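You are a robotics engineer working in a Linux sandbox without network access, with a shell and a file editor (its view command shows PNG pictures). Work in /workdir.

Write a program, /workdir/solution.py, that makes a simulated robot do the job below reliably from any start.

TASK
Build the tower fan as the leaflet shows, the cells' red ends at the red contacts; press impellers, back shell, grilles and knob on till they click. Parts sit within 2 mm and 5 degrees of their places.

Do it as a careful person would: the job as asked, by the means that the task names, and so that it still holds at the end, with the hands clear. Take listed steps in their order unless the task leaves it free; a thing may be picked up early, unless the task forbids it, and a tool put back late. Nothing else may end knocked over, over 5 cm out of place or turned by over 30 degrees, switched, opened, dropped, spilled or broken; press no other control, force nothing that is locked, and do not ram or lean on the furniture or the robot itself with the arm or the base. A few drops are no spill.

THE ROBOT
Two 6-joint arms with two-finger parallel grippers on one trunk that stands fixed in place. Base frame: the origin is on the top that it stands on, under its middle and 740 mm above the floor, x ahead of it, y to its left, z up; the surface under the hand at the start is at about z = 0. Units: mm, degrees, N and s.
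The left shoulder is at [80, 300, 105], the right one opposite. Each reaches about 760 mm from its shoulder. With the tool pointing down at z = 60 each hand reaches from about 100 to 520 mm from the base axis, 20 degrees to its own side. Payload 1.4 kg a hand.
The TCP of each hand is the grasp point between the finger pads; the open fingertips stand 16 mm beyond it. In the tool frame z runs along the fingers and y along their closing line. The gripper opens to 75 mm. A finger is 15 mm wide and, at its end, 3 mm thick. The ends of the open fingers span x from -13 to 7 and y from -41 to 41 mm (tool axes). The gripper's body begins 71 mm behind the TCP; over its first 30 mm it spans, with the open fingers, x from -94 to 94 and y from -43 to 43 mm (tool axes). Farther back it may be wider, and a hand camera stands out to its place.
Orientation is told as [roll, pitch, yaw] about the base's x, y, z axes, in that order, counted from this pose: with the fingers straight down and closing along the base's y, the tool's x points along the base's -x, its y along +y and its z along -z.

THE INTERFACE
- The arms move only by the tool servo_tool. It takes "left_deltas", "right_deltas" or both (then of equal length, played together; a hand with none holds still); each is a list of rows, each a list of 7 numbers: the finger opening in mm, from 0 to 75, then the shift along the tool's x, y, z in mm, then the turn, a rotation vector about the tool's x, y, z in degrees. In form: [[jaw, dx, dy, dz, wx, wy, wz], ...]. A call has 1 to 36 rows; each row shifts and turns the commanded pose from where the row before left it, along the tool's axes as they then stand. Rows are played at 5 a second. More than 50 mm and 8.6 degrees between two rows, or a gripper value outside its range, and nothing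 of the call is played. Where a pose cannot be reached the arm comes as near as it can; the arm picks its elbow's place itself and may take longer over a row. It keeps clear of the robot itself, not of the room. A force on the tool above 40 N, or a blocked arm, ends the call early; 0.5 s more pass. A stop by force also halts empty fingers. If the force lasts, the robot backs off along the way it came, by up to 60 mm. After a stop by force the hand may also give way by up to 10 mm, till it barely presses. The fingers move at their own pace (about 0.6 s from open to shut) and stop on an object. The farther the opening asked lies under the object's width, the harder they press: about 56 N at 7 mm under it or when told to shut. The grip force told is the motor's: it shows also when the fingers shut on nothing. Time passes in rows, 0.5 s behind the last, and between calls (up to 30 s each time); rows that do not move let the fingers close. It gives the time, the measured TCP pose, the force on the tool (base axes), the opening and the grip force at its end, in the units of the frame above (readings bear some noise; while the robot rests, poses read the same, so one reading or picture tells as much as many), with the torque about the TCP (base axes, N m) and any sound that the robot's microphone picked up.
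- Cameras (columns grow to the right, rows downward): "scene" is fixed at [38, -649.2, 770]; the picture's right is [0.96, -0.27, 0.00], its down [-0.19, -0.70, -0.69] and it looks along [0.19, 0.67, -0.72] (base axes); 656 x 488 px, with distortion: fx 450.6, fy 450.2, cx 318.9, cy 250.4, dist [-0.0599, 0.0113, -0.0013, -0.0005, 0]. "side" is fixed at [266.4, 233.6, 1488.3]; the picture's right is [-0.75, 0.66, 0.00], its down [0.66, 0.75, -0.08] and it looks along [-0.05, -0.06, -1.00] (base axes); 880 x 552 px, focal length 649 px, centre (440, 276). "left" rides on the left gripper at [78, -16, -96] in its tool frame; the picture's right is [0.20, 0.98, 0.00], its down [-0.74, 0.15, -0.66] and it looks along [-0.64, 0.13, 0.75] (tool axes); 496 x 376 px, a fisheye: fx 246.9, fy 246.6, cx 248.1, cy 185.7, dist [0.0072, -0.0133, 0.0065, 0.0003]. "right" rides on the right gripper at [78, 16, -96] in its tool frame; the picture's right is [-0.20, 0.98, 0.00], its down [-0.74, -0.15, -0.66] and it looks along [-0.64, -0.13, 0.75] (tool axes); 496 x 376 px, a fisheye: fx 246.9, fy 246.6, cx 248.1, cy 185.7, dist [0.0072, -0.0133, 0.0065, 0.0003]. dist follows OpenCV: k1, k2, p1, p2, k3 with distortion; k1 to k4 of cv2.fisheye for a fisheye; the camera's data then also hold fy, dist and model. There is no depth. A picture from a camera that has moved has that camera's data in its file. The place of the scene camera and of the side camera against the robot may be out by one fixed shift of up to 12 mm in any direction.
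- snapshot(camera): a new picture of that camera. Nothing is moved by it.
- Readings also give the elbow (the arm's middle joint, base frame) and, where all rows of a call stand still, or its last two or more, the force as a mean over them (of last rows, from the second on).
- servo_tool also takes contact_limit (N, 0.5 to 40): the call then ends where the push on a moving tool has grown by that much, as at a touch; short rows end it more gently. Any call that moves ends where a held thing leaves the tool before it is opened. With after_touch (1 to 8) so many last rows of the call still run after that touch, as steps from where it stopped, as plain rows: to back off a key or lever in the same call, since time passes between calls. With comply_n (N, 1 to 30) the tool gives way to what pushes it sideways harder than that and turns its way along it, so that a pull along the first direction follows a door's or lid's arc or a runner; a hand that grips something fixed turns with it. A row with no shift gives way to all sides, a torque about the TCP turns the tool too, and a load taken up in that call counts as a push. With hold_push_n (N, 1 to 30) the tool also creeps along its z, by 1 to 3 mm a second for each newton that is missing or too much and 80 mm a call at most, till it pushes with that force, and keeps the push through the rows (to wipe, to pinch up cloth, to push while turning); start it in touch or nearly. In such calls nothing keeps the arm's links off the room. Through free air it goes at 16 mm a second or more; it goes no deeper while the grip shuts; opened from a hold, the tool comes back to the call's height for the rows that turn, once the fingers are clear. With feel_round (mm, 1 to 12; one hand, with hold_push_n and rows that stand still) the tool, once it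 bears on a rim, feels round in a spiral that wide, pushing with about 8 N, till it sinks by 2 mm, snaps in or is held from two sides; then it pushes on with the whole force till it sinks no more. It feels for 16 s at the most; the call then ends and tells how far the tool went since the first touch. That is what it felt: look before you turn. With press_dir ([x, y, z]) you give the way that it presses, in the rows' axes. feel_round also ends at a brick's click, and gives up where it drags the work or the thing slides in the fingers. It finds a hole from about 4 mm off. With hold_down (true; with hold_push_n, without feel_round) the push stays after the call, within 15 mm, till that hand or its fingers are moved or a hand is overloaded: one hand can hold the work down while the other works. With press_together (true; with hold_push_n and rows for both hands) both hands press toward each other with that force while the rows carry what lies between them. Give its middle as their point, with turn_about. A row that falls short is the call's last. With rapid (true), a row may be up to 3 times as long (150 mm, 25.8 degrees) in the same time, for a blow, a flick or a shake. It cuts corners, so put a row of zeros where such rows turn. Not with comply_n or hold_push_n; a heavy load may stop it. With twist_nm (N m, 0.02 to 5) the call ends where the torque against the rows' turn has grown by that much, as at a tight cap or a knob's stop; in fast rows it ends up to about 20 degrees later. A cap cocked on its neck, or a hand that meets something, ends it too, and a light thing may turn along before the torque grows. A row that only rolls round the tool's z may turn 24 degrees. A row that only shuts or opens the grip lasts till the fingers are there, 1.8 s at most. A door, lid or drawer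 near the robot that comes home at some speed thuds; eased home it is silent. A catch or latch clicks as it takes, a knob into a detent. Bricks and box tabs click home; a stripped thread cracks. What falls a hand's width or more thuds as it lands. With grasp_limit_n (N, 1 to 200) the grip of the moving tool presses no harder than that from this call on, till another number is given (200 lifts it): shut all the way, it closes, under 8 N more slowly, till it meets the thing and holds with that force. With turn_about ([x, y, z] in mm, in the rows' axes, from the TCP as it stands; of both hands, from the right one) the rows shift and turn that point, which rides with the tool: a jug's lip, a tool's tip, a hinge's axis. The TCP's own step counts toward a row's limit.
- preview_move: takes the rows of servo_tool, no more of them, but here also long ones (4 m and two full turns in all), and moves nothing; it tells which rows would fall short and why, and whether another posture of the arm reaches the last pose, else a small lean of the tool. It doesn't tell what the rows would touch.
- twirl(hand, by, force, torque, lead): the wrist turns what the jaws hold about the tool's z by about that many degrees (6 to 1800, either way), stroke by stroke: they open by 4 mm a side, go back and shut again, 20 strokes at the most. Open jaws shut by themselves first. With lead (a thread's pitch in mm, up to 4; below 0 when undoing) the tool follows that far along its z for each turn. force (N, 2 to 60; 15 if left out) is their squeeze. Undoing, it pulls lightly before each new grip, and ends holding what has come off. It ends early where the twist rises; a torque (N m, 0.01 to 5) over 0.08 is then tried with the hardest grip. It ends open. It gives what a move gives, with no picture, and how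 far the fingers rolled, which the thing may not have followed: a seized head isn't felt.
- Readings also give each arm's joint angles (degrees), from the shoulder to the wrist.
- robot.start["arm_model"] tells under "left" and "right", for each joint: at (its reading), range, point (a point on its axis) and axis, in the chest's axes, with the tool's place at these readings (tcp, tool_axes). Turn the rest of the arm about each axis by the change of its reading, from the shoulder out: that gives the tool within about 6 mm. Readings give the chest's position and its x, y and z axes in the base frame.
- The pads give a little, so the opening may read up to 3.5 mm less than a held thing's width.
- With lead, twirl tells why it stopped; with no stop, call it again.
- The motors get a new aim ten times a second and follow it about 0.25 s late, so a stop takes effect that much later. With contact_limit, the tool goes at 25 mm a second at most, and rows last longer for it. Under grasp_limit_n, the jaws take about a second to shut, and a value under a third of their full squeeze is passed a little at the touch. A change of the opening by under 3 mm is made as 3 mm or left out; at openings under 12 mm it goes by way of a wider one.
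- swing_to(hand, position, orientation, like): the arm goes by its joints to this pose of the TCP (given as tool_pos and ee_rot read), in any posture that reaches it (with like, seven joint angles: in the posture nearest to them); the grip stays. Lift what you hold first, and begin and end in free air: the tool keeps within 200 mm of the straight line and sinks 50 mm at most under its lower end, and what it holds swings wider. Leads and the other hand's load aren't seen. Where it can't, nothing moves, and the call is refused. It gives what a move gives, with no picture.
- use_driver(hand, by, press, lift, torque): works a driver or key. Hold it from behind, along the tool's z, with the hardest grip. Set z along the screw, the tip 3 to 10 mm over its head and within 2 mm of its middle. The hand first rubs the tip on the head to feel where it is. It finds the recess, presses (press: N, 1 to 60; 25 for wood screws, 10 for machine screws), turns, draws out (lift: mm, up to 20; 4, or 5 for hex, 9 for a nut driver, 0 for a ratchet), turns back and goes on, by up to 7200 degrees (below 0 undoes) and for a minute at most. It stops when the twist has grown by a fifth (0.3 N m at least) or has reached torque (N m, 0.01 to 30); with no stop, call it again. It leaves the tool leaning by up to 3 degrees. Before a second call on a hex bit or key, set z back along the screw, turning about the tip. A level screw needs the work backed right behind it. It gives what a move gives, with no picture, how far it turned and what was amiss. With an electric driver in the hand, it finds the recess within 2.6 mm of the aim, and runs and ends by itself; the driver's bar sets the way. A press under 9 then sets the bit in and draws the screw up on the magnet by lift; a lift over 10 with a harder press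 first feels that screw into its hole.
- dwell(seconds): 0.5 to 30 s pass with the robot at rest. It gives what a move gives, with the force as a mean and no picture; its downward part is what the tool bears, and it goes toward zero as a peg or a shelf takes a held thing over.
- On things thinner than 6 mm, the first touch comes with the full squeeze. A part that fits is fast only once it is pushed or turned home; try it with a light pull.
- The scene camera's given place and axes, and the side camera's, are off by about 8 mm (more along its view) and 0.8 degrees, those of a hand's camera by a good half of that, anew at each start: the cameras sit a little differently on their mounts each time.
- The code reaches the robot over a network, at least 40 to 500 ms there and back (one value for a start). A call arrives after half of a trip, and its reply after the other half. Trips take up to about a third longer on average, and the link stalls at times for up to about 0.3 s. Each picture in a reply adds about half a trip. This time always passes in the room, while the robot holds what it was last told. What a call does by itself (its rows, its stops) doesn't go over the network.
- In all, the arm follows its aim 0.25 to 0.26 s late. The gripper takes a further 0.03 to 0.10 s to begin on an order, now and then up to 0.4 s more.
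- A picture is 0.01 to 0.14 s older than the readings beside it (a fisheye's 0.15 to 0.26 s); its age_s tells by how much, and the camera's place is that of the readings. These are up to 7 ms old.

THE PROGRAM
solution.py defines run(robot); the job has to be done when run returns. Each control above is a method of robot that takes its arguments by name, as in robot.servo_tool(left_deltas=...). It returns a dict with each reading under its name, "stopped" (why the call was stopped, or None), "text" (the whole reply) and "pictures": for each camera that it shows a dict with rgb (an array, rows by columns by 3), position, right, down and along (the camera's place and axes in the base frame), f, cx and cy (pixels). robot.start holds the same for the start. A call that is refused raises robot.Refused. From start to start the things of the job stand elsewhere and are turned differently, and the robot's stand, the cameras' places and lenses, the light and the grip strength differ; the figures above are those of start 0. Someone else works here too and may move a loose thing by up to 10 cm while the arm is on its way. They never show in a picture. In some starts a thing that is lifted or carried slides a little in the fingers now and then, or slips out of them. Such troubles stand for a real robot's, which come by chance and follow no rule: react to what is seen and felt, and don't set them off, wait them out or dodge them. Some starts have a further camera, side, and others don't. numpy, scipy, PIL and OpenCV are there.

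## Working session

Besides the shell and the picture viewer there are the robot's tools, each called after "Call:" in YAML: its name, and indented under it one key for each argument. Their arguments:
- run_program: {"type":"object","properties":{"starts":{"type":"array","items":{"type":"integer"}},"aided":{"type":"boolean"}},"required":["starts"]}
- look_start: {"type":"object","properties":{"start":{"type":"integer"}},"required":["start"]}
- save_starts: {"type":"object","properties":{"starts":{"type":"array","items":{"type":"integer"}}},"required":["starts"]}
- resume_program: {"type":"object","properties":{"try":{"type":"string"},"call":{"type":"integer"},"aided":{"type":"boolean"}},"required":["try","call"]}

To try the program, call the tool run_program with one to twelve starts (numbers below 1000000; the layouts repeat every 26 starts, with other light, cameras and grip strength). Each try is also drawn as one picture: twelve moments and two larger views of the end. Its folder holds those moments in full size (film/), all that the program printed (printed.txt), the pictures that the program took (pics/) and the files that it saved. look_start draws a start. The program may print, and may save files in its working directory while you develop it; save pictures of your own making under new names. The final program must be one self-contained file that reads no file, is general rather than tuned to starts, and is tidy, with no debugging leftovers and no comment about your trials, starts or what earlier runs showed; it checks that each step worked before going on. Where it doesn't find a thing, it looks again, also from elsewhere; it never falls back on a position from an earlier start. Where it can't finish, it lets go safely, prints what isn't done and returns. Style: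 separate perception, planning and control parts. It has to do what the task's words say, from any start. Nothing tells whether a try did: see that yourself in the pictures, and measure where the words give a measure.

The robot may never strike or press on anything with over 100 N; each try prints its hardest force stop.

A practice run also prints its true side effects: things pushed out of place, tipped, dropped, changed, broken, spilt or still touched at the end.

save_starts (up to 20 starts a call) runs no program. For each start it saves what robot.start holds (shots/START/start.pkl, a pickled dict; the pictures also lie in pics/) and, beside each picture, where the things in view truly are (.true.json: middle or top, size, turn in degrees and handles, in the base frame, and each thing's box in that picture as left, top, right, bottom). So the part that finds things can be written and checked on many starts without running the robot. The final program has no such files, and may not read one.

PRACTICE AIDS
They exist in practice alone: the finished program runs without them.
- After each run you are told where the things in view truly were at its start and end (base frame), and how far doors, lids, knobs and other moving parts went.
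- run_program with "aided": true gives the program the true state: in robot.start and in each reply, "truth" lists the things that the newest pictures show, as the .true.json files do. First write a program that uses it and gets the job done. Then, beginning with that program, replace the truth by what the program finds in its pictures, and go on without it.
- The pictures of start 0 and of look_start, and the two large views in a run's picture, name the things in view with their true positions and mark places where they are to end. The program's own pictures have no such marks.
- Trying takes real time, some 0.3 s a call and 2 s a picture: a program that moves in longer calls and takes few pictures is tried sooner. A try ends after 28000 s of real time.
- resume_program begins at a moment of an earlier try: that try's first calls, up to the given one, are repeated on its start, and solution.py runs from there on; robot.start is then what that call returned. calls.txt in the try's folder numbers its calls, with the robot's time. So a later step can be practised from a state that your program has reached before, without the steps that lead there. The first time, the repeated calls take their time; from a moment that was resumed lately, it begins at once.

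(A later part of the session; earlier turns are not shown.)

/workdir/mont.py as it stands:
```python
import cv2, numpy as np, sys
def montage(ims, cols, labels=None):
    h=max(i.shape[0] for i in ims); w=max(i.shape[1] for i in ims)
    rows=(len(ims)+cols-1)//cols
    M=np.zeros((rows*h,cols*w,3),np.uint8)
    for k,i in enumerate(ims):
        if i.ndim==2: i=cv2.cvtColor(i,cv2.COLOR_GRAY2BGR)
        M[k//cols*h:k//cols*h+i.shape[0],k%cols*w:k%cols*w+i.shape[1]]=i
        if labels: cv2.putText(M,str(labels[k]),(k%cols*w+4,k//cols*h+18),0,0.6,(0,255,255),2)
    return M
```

```bash
cd /workdir; cat src/k_plan.py src/l_grasp.py src/m_arm.py
```

```text
# ============================================================== planning: motions

def between(start, end, step=5.0):
    count = max(1, math.ceil(abs(end - start).max() / step))
    return [start + (end - start) * part / count for part in range(1, count + 1)]


def raised(tool, height):
    return pose((0, 0, height)) @ tool


def foot_of(rig):
    return ARM_BASE[:2] * (1, rig.side)


def leaning(rig, tool, lean):
    """The pose with the fingers leaning away from the arm's base."""
    away = tool[:2, 3] - foot_of(rig)
    out = tool.copy()
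    out[:3, :3] = rot(np.array([away[1], -away[0], 0]) / norm(away) * lean) @ tool[:3, :3]
    return out


def reach(rig, tool, margin=3.0):
    """Link angles for a pose of the tool, or None if they come too near the joints' ends."""
    angles = rig.solve(tool)
    return angles if angles is not None and joint_margin(angles - rig.offset) >= margin else None


def stance(rig, tool, margin=3.0):
    """Link angles that bring the TCP to its place, with the tool leaning outward no more than it must."""
    for lean in range(0, 66, 2):
        angles = reach(rig, leaning(rig, tool, lean), margin)
        if angles is not None:
            return angles
    return None


def straight(rig, start, end, step):
    """Link angles along a straight way between two poses of the tool."""
    twist = twist_of(inv(start) @ end)
    count = max(1, math.ceil(norm(twist[:3]) / step))
    path = [stance(rig, moved(start, twist * part / count), 1.5) for part in range(1, count + 1)]
    if any(angles is None for angles in path):
        raise Trouble('a straight move is out of reach')
    return path


def lifted(rig, angles, height):
    """The angles with the shoulder turned back till the TCP is at least so high."""
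    angles = angles.copy()
    for _ in range(3):
        tool = rig.tool(angles)
        if tool[2, 3] > height - 1:
            break
        angles[1] -= (height - tool[2, 3]) / max(norm(tool[:2, 3] - foot_of(rig)) - SHOULDER, 150) / RAD
    return angles


def finger_points(jaw):
    """Points on the fingers' surfaces, in the tool's frame."""
    front = np.array([[5, 2, 17], [7, 4.3, 0], [7, 6.5, -14], [7, 15, -35], [7, 23, -55]])
    back = np.array([[-8, 1, 16], [-20, 1, 0], [-32, 1, -14], [-49, 2, -35], [-66, 2, -55]])
    corners = np.vstack([front, back, (front + back) / 2, front * (1, 0, 1)])
    return np.vstack([finger(corners, jaw, side) for side in (-1, 1)])


def hand_points(side, jaw):
    """Points on the whole hand: fingers, plate, camera and wrist."""
    plate = [(x, y, -71) for x in (-94, -45, 8) for y in (-50, 0, 50)]
    camera = [(78 + x, y - 16 * side, -78) for x, y in ((22, -20), (22, 20), (-20, -22), (-20, 22))]
    wrist = [(x - 44, y, -190) for x, y in ((-45, 0), (45, 0), (0, -45), (0, 45))]
    return np.vstack([finger_points(jaw), plate, camera, wrist])


def load_points(kind, held):
    """Points round the underside of a held part, in the tool's frame."""
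    return apply(held, np.vstack([ring(radius, 0, 1.05 * radius, ANY, x, y)[:, :3] for x, y, radius, _ in kind.bodies]))


def clearance(world, obstacles, points):
    """How far the nearest of the points stays from anything; below 0 if it is inside."""
    points = points.reshape(-1, 3)
    aside = norm(points[:, None, :2] - obstacles[:, :2]) - obstacles[:, 2]
    return min(np.maximum(aside, points[:, 2:] - obstacles[:, 3]).min(), world.headroom[map_index(points)].min() - 8)


FOLDED = np.array([-12.0, 112, 80])                     # shoulder, elbow and wrist with the hand drawn in


def route(world, rig, start, goal, points):
    """A path of link angles from start to goal that keeps the points, in the tool's frame, clear of things."""
    obstacles = world.obstacles()

    def room(path):
        return min(clearance(world, obstacles, apply(rig.tool(angles), points)) for angles in path)

    def drawn_in(angles, share):
        return np.concatenate([angles[:1], angles[1:4] + share * (FOLDED - angles[1:4]), angles[4:]])

    enough, best = min(16, room([start]) - 1, room([goal]) - 1), (-np.inf, None)
    for share, height in itertools.product((0, 0.4, 0.8), (0, 95, 125, 160)):
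        corners = [lifted(rig, drawn_in(angles, share), height) for angles in (start, goal)]
        path = [lifted(rig, angles, height) for angles in between(*corners, 6)]
        if share or height:
            path = between(start, corners[0]) + path + between(corners[1], goal, 4)
        best = max(best, (room(path), path), key=lambda found: found[0])
        if best[0] >= enough:
            break
    return best[1]


# ======================================================= planning: grasps and seats

@dataclass(frozen=True)
class Handling:
    """How a kind of part is held and built in."""
    height: float                                       # of the TCP over the part's underside
    width: float                                        # between the pads
    across: tuple                                       # the hand's yaws against the part; none if any will do
    seat: float                                         # height of its underside in the front shell's frame
    entry: float                                        # how far over its seat it first meets something
    press: float                                        # force that makes it click; 0 if it lies loose


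HANDLING = {
    MOTOR: Handling(35.5, 50, (), -16.5, 16.5, 0),
    IMPELLER: Handling(21, 36, (), 13, 9, 25),
    DUCT: Handling(26, 48, (), 11, 17, 0),
    CELL: Handling(21, 17.3, (0, 180), -5.3, 13.3, 0),
    BOARD: Handling(22, 13.5, (0, 90, 180, 270), -3, 13, 0),
    BACK: Handling(32, 60.5, (0, 180), 0, 49, 30),
    GRILLE: Handling(19.5, 58, (), 37.4, 5, 25),
    KNOB: Handling(20.5, 22, (), 39, 9, 25),
}
SEATS = {MOTOR: [(x, 0) for x in WELLS], IMPELLER: [(x, 0) for x in WELLS], DUCT: [(x, 0) for x in WELLS],
         CELL: [(-73.5, -15.5), (-73.5, 15.5)], BOARD: [(BOARD_X, 0)], BACK: [(0, 0)],
         GRILLE: [(x, 0) for x in WELLS], KNOB: [(BOARD_X, 0)]}
HOVER = 55.0                                            # the hand looks at a part from this far over its grasp


def opening(kind):
    return min(75.0, HANDLING[kind].width + 22)


def grasp_pose(kind, frame, yaw):
    """The upright tool on a part that lies at a level frame, at a yaw against it."""
    return frame @ flat(0, 0, HANDLING[kind].height, yaw) @ DOWN @ pose((1.5, 0, 0))


def yaws_for(kind):
    return HANDLING[kind].across or range(0, 360, 15)


def ease_of_grasp(world, rig, part, tool):
    """How well an arm can grasp a part on the table at a pose of the tool; None if it can't."""
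    angles, above = reach(rig, tool), stance(rig, raised(tool, HOVER))
    if angles is None or above is None:
        return None
    points = hand_points(rig.side, opening(part.kind))
    room = clearance(world, world.obstacles(part), apply(tool, points))
    room = min(room, clearance(world, world.obstacles(part), apply(rig.tool(above), points)))
    return min(room, 20) + 0.3 * min(joint_margin(angles - rig.offset), 12) - 0.02 * abs(angles[5])


def ease_of_seating(world, rig, kind, seat, yaw):
    """How well an arm can build in a part, with the hand at a yaw against the seat; None if it can't."""
    tool = grasp_pose(kind, world.shell @ seat, yaw)
    ends = [reach(rig, raised(tool, height)) for height in (0, HANDLING[kind].entry + 8)]
    if any(angles is None for angles in ends):
        return None
    off_line = abs(wrap(yaw, 180))
    if kind is GRILLE and off_line > 30:
        return None
    room = clearance(world, np.array(FIXTURES), apply(tool, hand_points(rig.side, HANDLING[kind].width)))
    margin = min(joint_margin(angles - rig.offset) for angles in ends)
    return min(room, 20) + 0.6 * min(margin, 12) - 0.06 * off_line - 0.01 * norm(tool[:2, 3] - foot_of(rig))


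def best_of(options):
    """The option (ease, ...) with the greatest ease, or None."""
    return max((option for option in options if option[0] is not None), key=lambda option: option[0], default=None)


def plan_direct(world, rig, part, seat):
    """The best way for one arm to take a part and build it in: (ease, yaw at the part, yaw at the seat), or None."""
    takes = [(ease_of_grasp(world, rig, part, grasp_pose(part.kind, part.pose, yaw)), yaw) for yaw in yaws_for(part.kind)]
    puts = [(ease_of_seating(world, rig, part.kind, seat, yaw), yaw) for yaw in yaws_for(part.kind)]
    period = part.kind.period if HANDLING[part.kind].across else 15
    return best_of((take + put, first, second) for take, first in takes for put, second in puts
                   if take is not None and put is not None and wrap(first - second, period) == 0)


# ================================================================ control: one arm

FRICTION = np.array([0.37, 0.8, 0.75, 0.6, 0.7, 0.55])  # how far each joint trails its aim
STIFFNESS = np.array([80, 80, 80, 10, 10, 10]) * RAD    # N m for a degree


class Arm:
    """Moves one arm by its joints, allowing for their offsets, play and friction."""

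    def __init__(self, robot, hand):
        self.robot, self.hand, self.side = robot, hand, SIDES[hand]
        self.reply = robot.start
        self.aim = read_tool(robot.start, hand)
        self.q = read_joints(robot.start, hand)
        self.rig = Rig(self.side, self.q)
        self.way, self.bias = np.zeros(6), np.zeros(6)
        self.jaw = 75.0
        self.load = None

    @property
    def angles(self):
        return self.rig.angles(self.q, self.way)

    @property
    def tool(self):
        return self.rig.tool(self.angles)

    @property
    def width(self):
        return self.reply[self.hand + '_grip_width']

    def snapshot(self):
        picture = Picture(self.robot.snapshot(camera=self.hand)['pictures'][self.hand], self.width)
        return View(picture, self.rig, self.q, self.way)

    def look(self):
        view = self.snapshot()
        hide_hand(view.picture, self.rig.mount)
        return view

    def rows_to(self, aims, jaw):
        """A row for each aim, which are joint readings, and more rows where one would be too long."""
        rows, tool, last = [], self.aim, inverse(self.side, self.aim)
        for aim in aims:
            step = twist_of(inv(tool) @ forward(self.side, aim))
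            count = 1 + int(max(norm(step[:3]) / 45, norm(step[3:]) / 8))
            for part in range(1, count + 1):
                before, tool = tool, forward(self.side, last + (aim - last) * part / count)
                rows.append([jaw] + twist_of(inv(before) @ tool).tolist())
            last = aim
        return rows

    def send(self, aims, jaw=None, **options):
        self.jaw = self.jaw if jaw is None else float(np.clip(jaw, 0, 75))
        rows = self.rows_to(aims, self.jaw)
        for first in range(0, len(rows), 36):
            self.reply = self.robot.servo_tool(**{self.hand + '_deltas': rows[first:first + 36]}, **options)
            if self.reply['stopped'] or any('out of reach' in key for key in self.reply):
                self.take_readings([])
                self.aim = forward(self.side, self.q)
                raise Trouble(f"the {self.hand} arm was stopped: {self.reply['stopped'] or 'out of reach'}")
        self.aim = forward(self.side, aims[-1])
        self.take_readings(aims)

    def take_readings(self, aims):
        """Reads the joints, and works out from the aims on the way which way each of them last turned."""
        q, before = read_joints(self.reply, self.hand), self.q
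        for aim in [*aims, None]:
            after = q if aim is None else np.clip(before, aim - self.bias - FRICTION - 0.3, aim - self.bias + FRICTION + 0.3)
            turned = after - before
            if aim is None:
                turned = np.where(abs(before - self.q) > 0.3, 0, turned)
            self.way = np.clip(self.way + np.where(abs(turned) > 0.06, turned, 0) / 0.15, -1, 1)
            before = after
        self.q = q

    def aims_for(self, path):
        """Aims that lead the links through the angles of a path. Joints that need not turn are left at rest."""
        aims, last, way, lead = [], self.angles, self.way, np.zeros(6)
        for angles in path:
            turns = abs(angles - last) > 0.12
            way = np.where(turns, np.sign(angles - last), way)
            last, lead = np.where(turns, angles, last), np.where(turns, way * FRICTION, lead)
            aims.append(np.where(lead != 0, angles - self.rig.offset + self.rig.play * way + lead, self.q) + self.bias)
        return aims

    def follow(self, path, jaw=None, rest=1, free=True):
        """Moves along a path of link angles. In free air it learns from how far off it ends."""
        start, aims = self.angles, self.aims_for(path)
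        self.send(aims + aims[-1:] * rest, jaw)
        if free and rest:
            run = abs(path[-1] - (path[-2] if len(path) > 1 else start)) > 0.5
            self.bias += 0.2 * run * np.clip(path[-1] - self.angles, -0.5, 0.5)

    def go_straight(self, tool, step=12, jaw=None, rest=1, free=True):
        self.follow(straight(self.rig, self.tool, tool, step), jaw, rest, free)

    def grip(self, jaw, rows=1):
        self.send([self.q + self.bias] * rows, jaw)

    def sinking(self):
        """The joints' turns that lower the tool by a millimetre."""
        return np.linalg.solve(jacobian(self.side, self.angles, self.tool[:3, 3]), [0, 0, -1, 0, 0, 0])

    def settle(self, tool):
        """Comes to a pose near by. Each joint backs off first, since it can't make a very small step."""
        goal = reach(self.rig, tool, 1.0)
        if goal is None:
            raise Trouble('a pose is out of reach')
        back = 4 * self.sinking()
        back = np.where(abs(back) > 0.1, np.sign(back), np.where(self.way < 0, -1, 1)) * np.maximum(abs(back), 0.9)
        self.follow([goal - back] * 2 + [goal - back / 2, goal])

    def trim(self, point, place, tolerance):
        """Turns the wrist, in several tries, till a point of the tool is over a place. Gives the miss that is left."""
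        extra = np.zeros(6)
        for tries in range(9):
            at = apply(self.tool, point)
            slope = jacobian(self.side, self.angles, at)[:2, 3:5]
            miss = place[:2] - at[:2]
            turn = np.zeros(6)
            turn[3:5] = np.linalg.solve(slope, miss)
            turn[3:5] *= abs(turn[3:5]) * norm(slope.T) > 0.7 * tolerance
            if norm(miss) < tolerance or tries == 8 or not turn.any():
                return norm(miss)
            goal = self.angles + turn
            back = (abs(turn) < 0.5) * np.sign(turn) * 0.7
            aims = self.aims_for([goal - back - np.sign(turn) * 0.2, goal])
            self.send([aims[0], aims[0], aims[1] + extra * (turn != 0), aims[1] + extra * (turn != 0)])
            extra += 0.3 * (turn != 0) * (goal - self.angles)

    def pressing(self, force, point):
        """What to add to the aims so that a point of the tool presses straight down with a force."""
        slope = jacobian(self.side, self.angles, apply(self.tool, point))[2] / RAD / 1000
        return -force * slope / STIFFNESS
```

```bash
cd /workdir; cat src/n_job.py dev.py build.sh
```

```text
# ================================================================== control: the job

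SCAN = np.array([[10, 7, 95, 72, 60, 95], [-14, 8, 84, 74, 79, 85], [20, 8, 92, 75, 90, 20], [-4, 10, 90, 84, 106, -32],
                 [14, -12, 125, 83, 138, -80], [29, -13, 127, 74, 136, -103]], float)


@dataclass
class Load:
    """A held part, and its pose in the tool's frame."""
    kind: Kind
    held: np.ndarray


class Builder:
    def __init__(self, robot):
        self.world = World()
        self.arms = [Arm(robot, hand) for hand in SIDES]
        self.parked = set()

    # ------------------------------------------------------------ moving about

    def travel(self, arm, goal, jaw=None, rest=2):
        """Takes an arm to link angles, with the other arm out of its way."""
        for other in self.arms:
            if other is not arm:
                self.park(other)
        self.parked.discard(arm)
        self.cross(arm, goal, jaw, rest)

    def cross(self, arm, goal, jaw, rest):
        points = hand_points(arm.side, arm.width if jaw is None else max(jaw, arm.width))
        if arm.load:
            points = np.vstack([points, load_points(arm.load.kind, arm.load.held)])
        arm.follow(route(self.world, arm.rig, arm.angles, goal, points), jaw, rest)

    def park(self, arm):
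        if arm not in self.parked:
            for swing in range(-50, 1, 10):
                goal = np.array([swing, *FOLDED, 90, 0]) + arm.rig.offset
                if self.world.headroom[map_index(apply(arm.rig.tool(goal), hand_points(arm.side, 75)))].min() > 35:
                    break
            self.cross(arm, goal, None, 0)
            self.parked.add(arm)

    # ------------------------------------------------------------ looking about

    def survey(self):
        """Looks over the table with both hands, finds the parts, and calibrates the arms on them."""
        world, rigs = self.world, [arm.rig for arm in self.arms]
        for arm in self.arms:
            views = []
            for count, goal in enumerate(SCAN):
                path = [lifted(arm.rig, angles, 125) for angles in between(arm.angles, goal, 6)]
                arm.follow(path + [goal], 0 if count % 2 else 75, rest=2)
                views.append(arm.snapshot())
            arm.rig.learn_mount([view.picture for view in views[:5]])
            for view in views:
                hide_hand(view.picture, arm.rig.mount)
            world.views += views
        world.shell = find_shell(world.views, front_outline, SHELL_TOP)
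        if world.shell is None:
            raise Trouble('the front shell is not to be seen')
        world.draw_map()
        self.calibrate_on_shell(True)
        for arm in self.arms:
            for goal in shell_views(world, arm.rig):
                self.travel(arm, goal, 0)
                world.views.append(arm.look())
        sightings = self.calibrate_on_shell(False)
        self.take_stock(world.views, KIT)
        calibrate_on_parts(world, rigs, sightings)
        world.draw_map()

    def calibrate_on_shell(self, widely):
        world = self.world
        for wide in ((True, False) if widely else (False,)):
            sightings = [(view, 'shell', fit) for view in world.views
                         for fit in [sight_front_shell(view, world.shell, wide)] if fit]
            places = {'shell': world.shell}
            calibrate([arm.rig for arm in self.arms], places, sightings, 5)
            world.shell = places['shell']
        return sightings

    def take_stock(self, views, kinds):
        world = self.world
        if BACK in kinds:
            back = find_shell(views, back_outline, 0, world.shell)
            if back is not None:
                world.note(BACK, back, 9)
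        for view in views:
            for found in detect(view, kinds):
                world.note(*found)
        world.weed_out()

    # ------------------------------------------------------------ taking a part

    def take(self, arm, part, tool):
        """Grasps a part that lies on the table; tool is the grasp's pose for the part's known pose."""
        kind, grasp = part.kind, inv(part.pose) @ tool
        self.travel(arm, stance(arm.rig, raised(tool, HOVER)), opening(kind))
        view = arm.look()
        fit = sight_part(view, part, 18)
        if fit is None:
            raise Trouble(f'the {kind.name} is not where it was')
        seen = view.camera @ fit.seen_at
        fit = sight(view, kind, levelled(seen, lying_height(kind, seen)), 2)
        seen = view.camera @ fit.seen_at
        if not HANDLING[kind].across:
            grasp = flat(0, 0, 0, yaw_of(part.pose) - yaw_of(seen)) @ grasp
        part.pose = levelled(seen, lying_height(kind, seen))
        tool = levelled(seen, seen[2, 3]) @ grasp
        arm.follow(straight(arm.rig, arm.tool, raised(tool, 35), 20) + straight(arm.rig, raised(tool, 35), tool, 9),
                   free=False)
        held = inv(arm.tool) @ levelled(seen, seen[2, 3])
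        arm.grip(0)
        held[1, 3] = 0
        arm.load = Load(kind, held)
        self.world.loose.remove(part)
        arm.go_straight(raised(arm.tool, 25))
        view = arm.look()
        return self.sight_load(arm, view, 2.5)

    def sight_load(self, arm, view, doubt):
        """Updates the pose of the held part from a view."""
        load, picture = arm.load, view.picture
        expected = inv(arm.rig.mount) @ load.held
        start = seek(picture, load.kind.outline, expected, 8, picture.hidden)[1] if load.kind is not BACK else expected
        fit = fit_outline(picture, load.kind.outline, expected, (doubt, doubt, doubt / 2, 0.7, 0.7, 6),
                          (6, 5, 4, 3, 2, 2, 2), start=start)
        if fit.support > 0.5:
            load.held = arm.rig.mount @ fit.seen_at
        return fit

    # ------------------------------------------------------------ building it in

    def sight_assembly(self, arm, view, shell):
        hidden = view.picture.hidden
        if arm.load:
            hidden = hiding(view.picture, arm.load.kind, inv(arm.rig.mount) @ arm.load.held)
        return fit_outline(view.picture, assembly_outline(self.world.built), inv(view.camera) @ shell,
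                           (2, 2, 1, 0.4, 0.4, 0.5), (6, 4, 3, 2, 2), hidden)


def shell_views(world, rig):
    """Link angles for a few close views of the front shell, from different sides."""
    along = np.clip(apply(inv(world.shell), (*foot_of(rig), 0))[0], -100, 100)
    for spin, shift, height in ((70, 60, 115), (20, 0, 100), (-40, 60, 105), (-85, 0, 100)):
        away = apply(world.shell, (along + shift * rig.side, 0, 0))[:2] - foot_of(rig)
        place = foot_of(rig) + away * min(1, 440 / norm(away))
        yield stance(rig, flat(*place, height, bearing(away) + spin * rig.side) @ DOWN)


def seated_tool(load, frame, yaw):
    """The tool's pose that puts a held part at a frame, with the hand at about a yaw against it."""
    turn = yaw - yaw_of(inv(load.held) @ DOWN)
    if HANDLING[load.kind].across:
        turn = load.kind.period * round(turn / load.kind.period)
    return frame @ flat(0, 0, 0, turn) @ inv(load.held)
from fan import *; import lib,pickle,glob,time,sys
from mont import montage
np.set_printoptions(precision=2,suppress=True,linewidth=170)
KS=[0,1,3,5,6,9,11,14,16,18,21,23]
ldp=lib.ldp
def NOM(h): s=SIDES[h]; return flat(78,-16*s,-96,90-11.6*s)@pose(turn=(-41,0,0))
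def show(P,items=(),s=2,box=None,gain=1.3,mask=None):
    im=np.clip(P.rgb[:,:,::-1]*gain,0,255).astype(np.uint8)
    if mask is not None: im[mask>0,1]//=2
    x0,y0,x1,y1=box if box is not None else (0,0,496,376)
    im=cv2.warpAffine(im,np.array([[s,0,(.5-x0)*s-.5],[0,s,(.5-y0)*s-.5]],float),(int((x1-x0)*s),int((y1-y0)*s)),flags=cv2.INTER_CUBIC)
    for it in items:
        T,O=it[:2]; col=it[2] if len(it)>2 else (0,0,255)
        if callable(O): e=inv(T)[:3,3]; O=O(e,max(1,norm(e)/120))
        for u in (P.project(apply(T,O[:,:3]))+.5-(x0,y0))*s-.5:
            if abs(u).max()<3000: cv2.circle(im,(int(u[0]*16),int(u[1]*16)),6 if s>2 else 1,col,-1,cv2.LINE_AA,4)
    return im
def crop(P,T,items,r=45,s=4,c=(0,0,10),**k):
    u=P.project(apply(T,c)); return show(P,items,s,(u[0]-r,u[1]-r,u[0]+r,u[1]+r),**k)
def out(ims,cols,lab=None,f='a'): cv2.imwrite(f'/workdir/v/{f}.png',montage(ims,cols,lab))
def scan(k,run='009'):
    D=ldp(f'runs/{run}_start{k}/scan.pkl'); rigs={h:Rig(SIDES[h],np.array([.5,25,75,81,89.3,.7])) for h in SIDES}; V=[]; way={}
    for d in D:
        h=d['h']; way[h]=np.where(abs(d['dir'])>1.5,np.sign(d['dir']),way.get(h,0))
        V.append(View(Picture(d['pic'],d['r'][h+'_grip_width']),rigs[h],read_joints(d['r'],h),way[h]))
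    for r in rigs.values():
        Ps=[v.picture for v in V if v.rig is r]; r.learn_mount([Ps[i] for i in (0,3,7,7)])
        for P in Ps: hide_hand(P,r.mount)
    return rigs,V[:12],D[0]['r']['truth']
def load(k,run='010',fresh=True):
    D=ldp(f'runs/{run}_start{k}/log.pkl'); rigs={h:Rig(SIDES[h],np.array([.5,25,75,81,89.3,.7])) for h in SIDES} if fresh else D['rigs']; V=[]
    for l in D['log']:
        v=View(Picture(l['pic'],l['jaw']),rigs[l['h']],l['q'],l['way']); v.tag=l['tag']; v.truth=l.get('truth'); v.h=l['h']; v.t=l['t']; V.append(v)
    for h,r in rigs.items():
        if fresh: r.learn_mount([v.picture for v in V if v.h==h][:5])
    for v in V: hide_hand(v.picture,v.rig.mount)
    return rigs,V,D
#!/bin/bash
cd /workdir && cat src/*.py > fan.py && python3 -c "import fan"
```

```bash
cd /workdir; cat runs/012_start5/notes.txt | grep -v "^  trim\|checkpoint" | cut -c1-170
```

```text
missing ['knob'] 100.1
motor -0.5 left [352.14 536.48] 45 0 47.84 call 43 122.9
  held 48.6 0.97 [  1.83   0.46 -37.82  -0.17  -0.05 -44.96]
  look 0.85 [ 0.   -0.04  0.18  0.09 -0.08  0.  ] asm 0.97 0.51 [ 0.07  0.3  -0.4  -0.17 -0.02  0.05] err [ -0.55   0.2   21.53   0.04   0.05 -44.86]
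  look 0.84 [-0.02  0.01  0.09  0.06 -0.01  0.  ] asm 0.95 0.51 [ 0.53  0.54 -0.08 -0.28 -0.07  0.04] err [ -0.53  -0.11  21.35   0.25   0.02 -44.87]
  look 0.89 [-0.04 -0.1   0.13 -0.04 -0.01  0.  ] asm 0.96 0.54 [-0.34  0.13 -0.09 -0.3   0.08  0.01] err [  0.9    0.06  21.31   0.25  -0.24 -44.9 ]
  down 13.5 [ 0.14  1.03 13.56  0.16  0.14] [0.3, 0.8, 2.1] {}
  down 8.5 [-0.24  0.64  9.04  0.32  0.07] [0.9, -1.3, 1.8] {}
  down 5.5 [-0.55  0.57  5.02  0.09  0.18] [0.4, 0.2, 2.8] {}
  down -2.0 [-0.46  0.44  0.48  0.32  0.01] [-0.4, 0.3, 4.2] {}
  press 6 [ 0.03 -0.22  0.04  0.24 -0.21] [-0.2, 0.7, 5.2] {}
  relax [ 0.1   0.36  0.66  0.54 -0.34] slid [ 0.12  0.28 -0.1   0.29 -0.07  0.  ] 0.57
  truth (array([-1.89, -0.29,  4.  ]), [9.0, 48.0], 0, 169.0)
motor 61.5 left [226.57 393.14] 45 0 47.4 call 78 178.6
  held 48.8 0.96 [  1.67   0.36 -35.84  -0.18  -0.32 -44.95]
  look 0.94 [-0.   -0.14  0.11 -0.27 -0.14  0.  ] asm 0.97 0.4 [-0.1  -0.64 -0.27  0.01  0.08  0.01] err [ -0.12   0.72  22.06  -0.47  -0.19 -44.87]
  look 0.96 [-0.01  0.02  0.02  0.02 -0.    0.  ] asm 0.97 0.41 [-1.38 -0.39  0.22 -0.01  0.21  0.23] err [  0.99  -0.51  21.79  -0.63  -0.61 -44.94]
  look 0.95 [-0.03 -0.04  0.04 -0.02  0.03  0.  ] asm 0.97 0.39 [-1.41  0.01  0.15  0.04  0.19  0.22] err [ -0.2    0.13  21.99  -0.63  -0.31 -44.86]
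  down 13.5 [ 0.87  0.83 14.98 -0.56 -0.38] [0.9, -1.0, 3.2] {}
  down 8.5 [ 0.8   0.53  9.88 -0.38 -0.49] [0.6, -3.2, 1.9] {}
  down 5.5 [ 0.96  0.55  7.64 -0.33 -0.5 ] [0.9, 0.0, 2.1] {}
  down -2.0 [ 0.66  0.27  0.3  -0.51 -0.38] [1.0, -0.9, 5.1] {}
  press 6 [ 1.33 -0.3  -0.22 -0.61 -0.53] [-1.4, 2.0, 6.2] {}
  relax [ 1.09 -0.21  0.59 -0.54 -0.42] slid [ 0.01  0.06 -0.04  0.03  0.05  0.  ] 0.62
  truth (array([60.11, -0.15,  4.  ]), [9.0, 48.0], 0, -55.0)
motor 123.5 left [500.41 495.  ] 90 0 45.76 call 114 235.0
  held 49.0 0.9 [  2.5    0.12 -27.61  -0.55  -1.45 -89.74]
  look 0.84 [ 0.1  -0.25  0.46  0.01 -0.1   0.  ] asm 0.98 0.27 [-0.04 -0.33 -0.12 -0.47  0.02 -0.01] err [ -0.29  -0.44  22.66   0.46   0.04 -89.78]
  look 0.85 [ 0.02 -0.08  0.14  0.03 -0.01  0.  ] asm 0.97 0.27 [-0.08 -0.24  0.17 -0.69 -0.02  0.03] err [ -0.29  -0.51  22.54   0.64   0.25 -89.81]
  look 0.92 [ 0.02 -0.    0.04  0.03 -0.02  0.  ] asm 0.95 0.28 [-1.11 -0.15  0.59 -0.76  0.08  0.1 ] err [  2.09   0.79  21.62   1.27  -0.04 -89.77]
  down 13.5 [ 0.12 -0.1  14.72  0.91  0.08] [0.1, -1.6, 2.6] {}
  down 8.5 [ 0.33 -0.35  9.32  1.02  0.03] [0.2, -0.3, 2.2] {}
  down 5.5 [ 0.42 -0.51  6.97  1.08  0.05] [0.8, -0.4, 1.4] {}
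  down -2.0 [ 0.53 -0.49  6.2   1.14  0.01] [1.9, -4.8, 7.5] {}
  press 6 [ 0.77 -1.13  5.8   1.05 -0.2 ] [-1.0, 1.4, 7.5] {}
  relax [ 0.99 -0.95  6.81  1.17 -0.14] slid [ 0.    0.1  -0.11  0.04  0.01 -0.  ] 0.53
  truth (array([122.11,  -1.  ,   4.  ]), [9.0, 48.0], 0, 117.0)
impeller -0.5 left [159.98 485.68] 30 0 47.87 call 152 301.0
  held 33.2 0.92 [  0.63   0.47 -20.55   0.08  -0.2  -30.05]
  look 0.87 [-0.1   0.   -0.03  0.1   0.08 -0.06] asm 0.89 0.54 [-0.27 -0.63 -0.1  -0.13 -0.09 -0.19] err [  0.16  -0.82  12.71   0.14   0.31 -30.27]
  look 0.86 [-0.01  0.    0.04  0.08  0.09  0.34] asm 0.89 0.54 [-1.02 -0.35  0.41 -0.17 -0.06 -0.15] err [  1.97  -0.11  11.61   0.51   0.03 -29.93]
  look 0.79 [ 0.05 -0.03 -0.08  0.11  0.06  0.28] asm 0.9 0.54 [-0.3   0.37  0.41 -0.18 -0.22 -0.14] err [ -0.84  -2.12  11.89   0.24   0.62 -29.66]
  down 6.0 [-1.72 -0.    7.55  0.57  1.29] [0.5, 0.2, 3.1] {}
  down 3.0 [-1.8   0.12  4.92  0.71  1.16] [2.5, -3.0, 3.2] {}
  down 1.0 [-1.33 -0.28  4.52  0.68  1.15] [1.3, 0.6, 5.9] {}
  down -2.0 [-1.41 -0.22  4.31  0.67  1.16] [1.2, -0.9, 6.8] {}
  press 6 [-0.51 -0.85  3.83  0.56  0.87] [-0.3, 1.0, 5.5] {}
  press 12 [ 0.02 -1.29  2.91  0.46  0.74] [-1.8, 1.4, 11.9] {}
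  press 18 [ 1.07 -1.48  1.01  0.28  0.59] [0.1, 0.9, 18.3] {'heard': 'snap'}
  press 24 [ 1.3  -2.31 -0.15  0.12  0.45] [-1.4, 1.5, 25.7] {}
  press 30 [ 0.11 -4.25 -4.44 -0.69  0.75] [0.3, 0.6, 29.1] {}
  relax [ 1.09 -2.44  2.33  0.21  0.42] slid [ 0.02 -0.    0.02  0.19 -0.16  0.02] 0.88
  truth (array([-1.89, -1.29, 24.  ]), [42.0, 57.0], 0, 103.0)
impeller 61.5 left [446.13 364.87] 0 0 46.96 call 202 374.8
  held 32.4 0.92 [ -0.33   0.47 -23.65   0.08  -0.07   1.75]
  look 0.85 [-0.13 -0.05  0.04  0.28 -0.   -0.51] asm 0.94 0.41 [-0.75  0.06 -0.13  0.22 -0.09 -0.07] err [ 0.97 -0.24 14.05 -0.06  0.21  1.32]
  look 0.86 [-0.08  0.    0.01  0.24  0.09 -0.08] asm 0.95 0.42 [-0.37 -0.16  0.39  0.4  -0.16 -0.09] err [-0.15  0.48 13.95  0.26  0.61  1.21]
  look 0.87 [0.05 0.01 0.   0.22 0.16 0.31] asm 0.94 0.42 [-0.32 -0.5   0.07  0.43 -0.19 -0.13] err [ 0.21  0.67 13.93  0.39  0.76  1.52]
  down 6.0 [0.45 0.98 7.83 0.39 0.46] [-0.5, -0.3, 2.0] {}
  down 3.0 [0.09 0.43 6.9  0.31 0.59] [0.3, 0.0, 5.1] {}
  down 1.0 [0.09 0.66 4.33 0.32 0.63] [-1.2, 1.1, 3.3] {}
  down -2.0 [0.32 0.47 4.1  0.33 0.56] [2.6, -5.1, 9.9] {}
  press 6 [0.34 0.41 3.72 0.39 0.62] [-1.4, 1.1, 7.4] {}
  press 12 [ 0.84 -0.03  2.58  0.22  0.5 ] [-1.1, 1.2, 12.1] {}
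  press 18 [ 1.14 -0.55  1.77  0.06  0.46] [0.9, -0.3, 18.7] {}
  press 24 [ 1.24 -1.03 -0.37 -0.13  0.49] [0.1, -0.5, 23.6] {'heard': 'snap'}
  press 30 [-0.37 -2.51 -5.14 -0.73  1.07] [-0.5, 0.8, 28.9] {}
  relax [ 0.99 -0.95  2.48  0.11  0.52] slid [ 0.17  0.01  0.06  0.16 -0.08  1.22] 0.93
  truth (array([60.11, -1.15, 24.  ]), [42.0, 57.0], 0, -122.0)
impeller 123.5 left [302.7  310.71] 0 0 46.29 call 244 439.7
  held 32.2 0.92 [ -0.34   0.59 -21.39  -0.19  -0.12  -0.45]
  look 0.79 [-0.21 -0.06 -0.05  0.04  0.15  0.24] asm 0.93 0.32 [-0.26 -1.42 -0.48  0.26  0.08 -0.12] err [-0.32  0.69 14.58 -0.17 -0.1  -0.32]
  look 0.83 [-0.07  0.07 -0.01  0.12  0.24  1.23] asm 0.93 0.32 [-0.09 -1.78  0.01  0.48 -0.06 -0.25] err [-0.14  0.96 14.47 -0.33  0.26  0.97]
  look 0.78 [-0.22 -0.09 -0.02  0.07  0.08  0.02] asm 0.92 0.32 [-0.15 -1.9   0.16  0.55 -0.06 -0.25] err [-0.34  0.19 14.33 -0.55  0.3   0.97]
  down 6.0 [-0.44 -0.13  7.51 -0.57  0.29] [1.6, -3.3, 1.4] {}
  down 3.0 [-0.44 -0.33  4.55 -0.59  0.29] [1.2, -1.2, 3.9] {}
  down 1.0 [-0.37 -0.49  4.36 -0.55  0.31] [1.0, -2.1, 5.7] {}
  down -2.0 [-0.15 -0.6   3.99 -0.48  0.28] [3.7, -4.9, 9.5] {}
  press 6 [-0.12 -0.3   3.79 -0.42  0.22] [1.1, -2.1, 7.2] {}
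  press 12 [ 0.18 -0.97  2.65 -0.57  0.17] [1.7, -2.2, 13.9] {}
  press 18 [ 0.7  -1.29  0.45 -0.66  0.07] [0.0, -0.3, 19.2] {'heard': 'snap'}
  press 24 [ 1.4  -1.86 -0.89 -0.83 -0.01] [-1.6, 2.0, 24.0] {}
  press 30 [ 0.11 -3.4  -5.99 -1.31  0.59] [-0.9, 0.7, 29.7] {}
  relax [ 0.99 -1.36  2.09 -0.68  0.14] slid [0.06 0.13 0.01 0.02 0.02 0.9 ] 0.87
  truth (array([121.11,  -1.  ,  24.  ]), [42.0, 57.0], 0, -71.0)
duct -0.5 left [148.17 -52.57] 285 0 47.83 call 282 496.4
  held 46.6 0.88 [  0.79   0.55 -28.15   0.36   0.2   75.12]
  look 0.68 [ 0.01 -0.28 -0.66  0.9   0.37  0.  ] asm 0.97 0.41 [-0.71  0.14  0.54  0.01 -0.54 -0.37] err [ 0.78  0.21 20.27  0.89  1.57 75.71]
  look 0.73 [ 0.11 -0.1  -0.45  0.36  0.12 -0.  ] asm 0.97 0.42 [-0.69 -0.13  0.12 -0.07 -0.55 -0.4 ] err [ 0.23  0.16 19.98  1.21  2.1  75.72]
  down 14.0 [ 1.14  1.   15.84  1.15  1.98] [0.5, -0.3, 2.8] {}
  down 9.0 [ 0.67  0.81 11.55  1.14  1.87] [1.0, -2.4, 2.5] {}
  down 5.67 [0.25 0.98 6.91 1.19 1.91] [-0.8, -0.3, 2.6] {}
  down -2.0 [0.26 0.35 0.69 1.16 2.12] [0.3, 0.0, 4.5] {}
  press 6 [1.38 0.28 0.04 1.03 1.93] [-0.8, 1.2, 5.3] {}
  relax [1.29 0.52 0.62 1.03 1.83] slid [-0.   -0.11 -0.06 -0.11 -0.03 -0.  ] 0.8
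  truth (array([-1.89, -0.29, 25.  ]), [37.0, 63.0], 0, 104.0)
duct 61.5 left [ 239.1  -132.58] 345 0 46.39 call 306 527.8
  held 48.0 0.91 [  3.04   0.37 -22.62  -0.99  -0.46  14.81]
  look 0.66 [ 0.11 -0.11 -0.34 -0.05  0.27 -0.  ] asm 0.84 0.4 [ 0.25 -0.12  0.01 -0.06  0.04 -0.26] err [-0.26  1.29 21.01 -0.27  0.67 15.07]
  look 0.62 [ 0.09  0.03 -0.13 -0.    0.03 -0.  ] asm 0.85 0.4 [-0.33 -0.8  -0.31 -0.09  0.14 -0.45] err [ 0.47  0.94 20.84 -0.47  0.65 15.11]
  look 0.67 [ 0.14  0.05 -0.14  0.03 -0.04  0.  ] asm 0.88 0.41 [ 0.38 -0.36 -0.36 -0.05  0.17 -0.46] err [-0.86 -0.2  21.32 -0.72  0.73 15.15]
  down 14.0 [-1.1  -0.27 15.17 -0.72  0.61] [1.0, -1.1, 3.4] {}
  down 9.0 [-0.22  0.17 11.35 -0.68  0.47] [-0.1, -0.8, 3.2] {}
  down 5.67 [ 0.73  0.64  8.23 -0.64  0.41] [0.3, -1.1, 2.9] {}
  down -2.0 [-0.09  0.44  0.99 -0.72  0.56] [0.2, -0.6, 2.7] {}
  press 6 [ 0.32  0.2  -0.29 -0.81  0.62] [-0.9, 1.8, 4.4] {}
  relax [ 0.03  0.51  0.43 -0.68  0.28] slid [ 0.26 -0.03 -0.06  0.03 -0.41  0.  ] 0.75
  truth (array([60.11, -0.15, 25.  ]), [37.0, 63.0], 0, -77.0)
duct 123.5 right [ 266.24 -328.56] 345 180 47.11 call 347 586.1
  held 46.8 0.77 [  3.41  -0.21 -26.25  -0.12   0.15  14.93]
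  look 0.73 [ 0.17 -0.19 -0.24 -0.3   0.06  0.  ] asm 0.87 0.66 [-1.99  0.36  0.3  -0.15 -0.18 -0.24] err [   1.29    0.14   20.96   -0.33    0.82 -164.78]
  look 0.72 [ 0.03 -0.07 -0.04 -0.18 -0.02 -0.  ] asm 0.89 0.67 [-1.4   1.01  0.3  -0.16 -0.26 -0.37] err [  -0.18   -0.37   20.63   -1.      0.83 -164.77]
  down 14.0 [-0.51 -0.53 15.76 -1.11  0.87] [2.0, 2.2, 2.6] {}
  down 9.0 [ 0.08 -0.71  9.17 -1.05  0.87] [-0.1, 0.9, 0.9] {}
  down 5.67 [ 0.35 -0.83  6.62 -1.04  0.76] [-0.7, -0.3, 1.8] {}
  down -2.0 [-0.42 -0.11 -0.29 -1.06  0.78] [0.7, 1.3, 4.0] {}
  press 6 [-0.62 -0.48 -0.83 -1.04  0.71] [1.0, 1.1, 8.2] {}
  relax [-0.97 -0.04 -0.26 -1.52  1.08] slid [ 0.29 -0.19 -0.17 -0.2  -0.29  0.  ] 0.8
  truth (array([122.11,  -1.  ,  25.  ]), [37.0, 63.0], 0, -164.0)
cell -73.5 left [337.06 395.47] 180 180 34.9 call 376 629.3
  held 16.4 1.0 [ -0.57   0.19 -22.09   0.48   0.3  179.88]
  look 1.0 [-0.09  0.01  0.07 -0.   -0.33 -0.19] asm 0.93 0.32 [-0.51 -0.53 -0.02 -0.15  0.41 -0.31] err [-0.96  1.43 19.69  0.31 -0.74  0.24]
  look 0.98 [ 0.21  0.04  0.15 -0.   -0.15 -0.1 ] asm 0.94 0.32 [-0.43 -0.26  0.05 -0.17  0.35 -0.28] err [ 0.08  0.03 20.06 -0.03 -1.21  0.13]
  down 10.3 [ 0.52  0.71 10.5  -0.26 -1.16] [-0.2, 0.0, 2.6] {}
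  down 5.3 [ 0.54  1.37  6.87  0.07 -1.26] [-0.2, -0.9, 2.1] {}
  down 4.43 [ 0.58  1.05  5.19  0.14 -1.29] [0.0, -1.8, 2.2] {}
  down -2.0 [ 0.45  0.42  1.82 -0.14 -1.2 ] [-0.9, -0.4, 8.5] {}
  press 6 [-0.02 -0.13  1.3  -0.33 -1.12] [-2.9, -0.8, 6.6] {}
  relax [ 0.11  0.66  2.23 -0.17 -1.37] slid [-0.15 -0.08  0.1   0.01 -0.15  0.11] 0.92
  truth (array([-75.86, -15.47,   5.  ]), [21.0, 38.0], 0, -90.0)
cell -73.5 left [378.2  379.38] 180 180 44.51 call 402 666.6
  held 23.8 0.64 [   4.73    1.04  -23.1     0.39   -0.61 -178.78]
board -131.5 left [465.49  96.26] 180 0 27.06 call 410 677.8
  held 12.8 0.99 [  1.84   0.46 -25.24  -0.2    0.68 179.52]
  look 0.88 [0.02 0.19 0.17 0.1  0.23 0.14] asm 0.92 0.17 [-1.27  0.5   0.16  0.16 -0.08 -0.33] err [  -0.05   -1.03   17.27    0.11   -0.77 -179.33]
  look 0.89 [ 0.14 -0.06  0.2   0.06  0.24  0.29] asm 0.92 0.18 [-1.04  0.48  0.64  0.29 -0.04 -0.55] err [  -0.27   -0.29   17.4     0.95   -0.6  -179.47]
  down 10.0 [-0.33 -0.39 10.41  0.94 -1.02] [-0.4, -1.1, 2.6] {}
  down 5.0 [-0.13  0.53  7.24  1.21 -0.42] [0.4, -2.3, 1.6] {}
  down 4.33 [-0.48 -0.49  4.25  1.07 -0.78] [0.7, 0.9, 2.5] {}
  down -2.0 [-0.76 -0.66 -0.21  0.76 -1.16] [1.5, -0.5, 5.9] {}
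  press 6 [ 0.51 -1.5  -1.12  1.19 -1.47] [-2.8, 0.5, 7.0] {}
  relax [ 0.28 -1.12 -0.07  1.28 -1.48] slid [-0.04  0.05  0.16  0.09  0.13 -0.6 ] 0.79
  truth (array([-132.89,   -0.6 ,   23.  ]), [22.0, 73.0], 0, -90.0)
back shell 0 left [383.85 125.3 ] 0 0 46.86 call 437 718.1
  held 59.6 0.7 [  2.03   0.39 -34.72  -0.12  -0.41   0.1 ]
  look 0.7 [ 0.06  0.01 -0.04 -0.   -0.01 -0.  ] asm 0.0 0.0 [0. 0. 0. 0. 0. 0.] err [ 0.48 -0.12 50.64 -0.42  0.22  0.07]
  look 0.69 [ 0.02 -0.01 -0.03 -0.04 -0.   -0.01] asm 0.0 0.0 [0. 0. 0. 0. 0. 0.] err [ 0.36  0.23 50.47 -0.35  0.19 -0.  ]
  down 46.0 [-0.55 -0.93 45.92 -0.52  0.37] [2.4, -2.3, 1.5] {}
  down 41.0 [ 0.54  0.2  42.99 -0.29  0.09] [1.8, -1.3, 1.9] {}
  down 16.33 [ 0.95  1.1  17.12 -0.31  0.11] [0.8, 0.3, 2.2] {}
  down -2.0 [-0.06  0.48  2.66 -0.37  0.21] [0.0, -0.8, 5.1] {}
  press 6 [ 0.3   0.18  2.14 -0.46  0.12] [-0.8, 2.7, 5.4] {}
  press 12 [ 2.26 -0.47  0.46 -0.74 -0.27] [-1.0, 2.5, 10.6] {}
  press 18 [ 2.39 -0.54 -1.42 -0.88 -0.27] [-1.6, 2.6, 16.8] {'heard': 'snap'}
  press 24 [ 2.82 -0.75 -2.35 -1.03 -0.4 ] [-3.4, 2.9, 21.8] {}
  press 30 [ 1.44 -2.71 -6.61 -1.6   0.13] [-0.7, 2.0, 26.1] {}
  relax [ 2.01 -0.37  0.01 -0.81 -0.57] slid [ 0.22  0.05  0.07  0.08 -0.49 -0.05] 0.84
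  truth (array([ 0.11, -0.29, 22.  ]), [26.0, 69.0], 0, -90.0)
grille -0.5 left [161.91 134.34] 300 0 47.84 call 470 764.0
  held 56.8 0.96 [  2.37   0.41 -20.56  -0.66  -0.31  60.  ]
  look 0.93 [-0.11  0.02  0.23 -0.1   0.09 -0.  ] asm 0.91 0.54 [ 2.04  0.03 -0.03 -0.01 -0.21  0.12] err [-2.11 -0.61 11.38 -0.05  0.17 59.92]
  look 0.92 [-0.   -0.02  0.07 -0.11  0.03 -0.  ] asm 0.9 0.53 [ 2.07  0.73  0.38  0.1  -0.1   0.16] err [ 1.21 -1.11 11.15 -0.99 -0.65 59.92]
  look 0.94 [ 0.02  0.06 -0.02  0.07 -0.01 -0.  ] asm 0.95 0.52 [1.69 0.48 0.27 0.09 0.01 0.23] err [ 0.38  0.46 11.4  -0.48 -0.58 59.91]
  down 2.0 [-0.24  0.13  5.56 -0.47 -0.39] [0.7, -0.3, 3.5] {}
  down 1.67 [-0.63 -0.51  4.13 -0.42 -0.26] [1.2, -1.3, 1.7] {}
  down -1.0 [-0.91 -0.55  2.67 -0.45 -0.26] [0.6, -1.9, 6.5] {}
  down -2.0 [-0.91 -0.55  2.6  -0.45 -0.26] [1.1, -1.9, 6.5] {}
  press 6 [-0.57 -0.83  2.08 -0.55 -0.27] [-1.3, 1.3, 6.7] {}
  press 12 [ 0.02 -1.34  1.38 -0.74 -0.3 ] [-0.9, 1.6, 10.9] {}
  press 18 [ 0.35 -1.62  0.61 -0.86 -0.35] [-1.0, 1.7, 17.4] {}
  press 24 [ 0.52 -1.91 -1.45 -1.06 -0.15] [-1.4, 2.1, 23.6] {'heard': 'snap'}
  press 30 [-0.46 -3.47 -5.96 -1.37  0.7 ] [-0.3, 1.0, 27.3] {}
  relax [ 0.13 -1.36  0.79 -0.72  0.22] slid [ 0.18 -0.42 -0.03  0.12  0.09 -0.  ] 0.86
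  truth (array([ 0.11, -0.29, 45.  ]), [64.0, 76.0], 0, 158.0)
grille 61.5 right [ 419.75 -316.63] 0 210 41.68 call 510 818.3
  held 56.4 0.87 [  1.57  -0.35 -21.23  -0.25   0.27  -0.26]
  look 0.85 [-0.01  0.06  0.25  0.17 -0.1   0.  ] asm 0.93 0.37 [ 0.19 -0.02  2.17  0.3   0.18 -0.05] err [  -0.11   -0.39    7.79    0.11   -0.86 -150.12]
  down 2.0 [ 0.57 -0.42  2.22  0.33 -0.98] [4.2, 6.9, 3.1] {}
  down 1.67 [ 0.45 -0.65  1.82  0.39 -0.99] [3.4, 4.5, 4.3] {}
  down -1.0 [ 0.49 -0.4   1.75  0.24 -0.82] [4.7, 7.2, 4.7] {}
  down -2.0 [ 0.75 -0.11  1.4   0.26 -0.85] [3.4, 7.2, 6.0] {}
  press 6 [ 0.81 -0.2   0.75  0.26 -0.91] [0.5, 0.9, 5.7] {}
  press 12 [ 1.05 -0.05 -0.18  0.43 -0.97] [-1.2, -1.1, 10.6] {}
  press 18 [ 1.08 -0.39 -0.92  0.5  -1.08] [1.6, 1.6, 19.1] {}
  press 24 [ 1.52 -0.88 -3.75  0.82 -1.32] [0.3, 1.0, 22.9] {'heard': 'snap'}
  press 30 [ 2.07 -1.57 -6.64  1.14 -1.77] [0.4, 2.5, 28.8] {}
  relax [ 0.02 -0.51  0.14  0.39 -0.91] slid [-0.07  0.02  0.02  0.17  0.14  0.  ] 0.87
  truth (array([ 0.11, -0.29, 45.  ]), [64.0, 76.0], 0, 158.0)
grille 123.5 right [444.18 -96.89] 150 180 42.19 call 535 859.9
  held 57.2 0.87 [   0.73   -0.17  -22.75    0.28    0.49 -150.11]
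  look 0.95 [ 0.03 -0.09 -0.03 -0.37 -0.06  0.  ] asm 0.86 0.62 [ 0.21 -0.3   2.   -0.02  0.02  0.23] err [-0.69 -0.75  9.32 -0.22 -0.27 29.77]
  look 0.91 [ 0.03 -0.06  0.04 -0.23 -0.    0.  ] asm 0.85 0.62 [ 0.73 -0.56  2.04 -0.   -0.09  0.36] err [-0.3   0.06  9.31 -0.24 -0.49 29.65]
  down 2.0 [-0.27  0.22  2.75 -0.25 -0.48] [2.4, 2.4, 3.1] {}
  down 1.67 [-0.18  0.3   2.42 -0.23 -0.48] [1.5, 2.2, 2.5] {}
  down -1.0 [-0.01  0.56  1.53 -0.24 -0.46] [3.9, 5.2, 5.3] {}
  down -2.0 [-0.01  0.56  1.45 -0.24 -0.47] [3.3, 3.7, 5.3] {}
  press 6 [-0.18  0.1   0.94 -0.28 -0.48] [1.0, 1.2, 6.1] {}
  press 12 [-0.26  0.05  0.03 -0.29 -0.57] [1.8, 2.9, 14.8] {}
  press 18 [-0.    0.23 -0.71 -0.36 -0.59] [1.2, 0.6, 18.2] {}
  press 24 [-0.09 -0.48 -2.43 -0.5  -0.65] [1.0, -0.3, 22.8] {'heard': 'snap'}
  press 30 [ 1.19 -1.41 -5.5  -0.92 -1.  ] [1.5, 0.0, 27.5] {}
  relax [-0.57 -0.2   0.02 -0.15 -0.46] slid [ 0.07 -0.04  0.01  0.03 -0.04  0.  ] 0.88
  truth (array([124.1,   0. ,  45. ]), [64.0, 76.0], 0, -32.0)
knob -131.5 no plan
```

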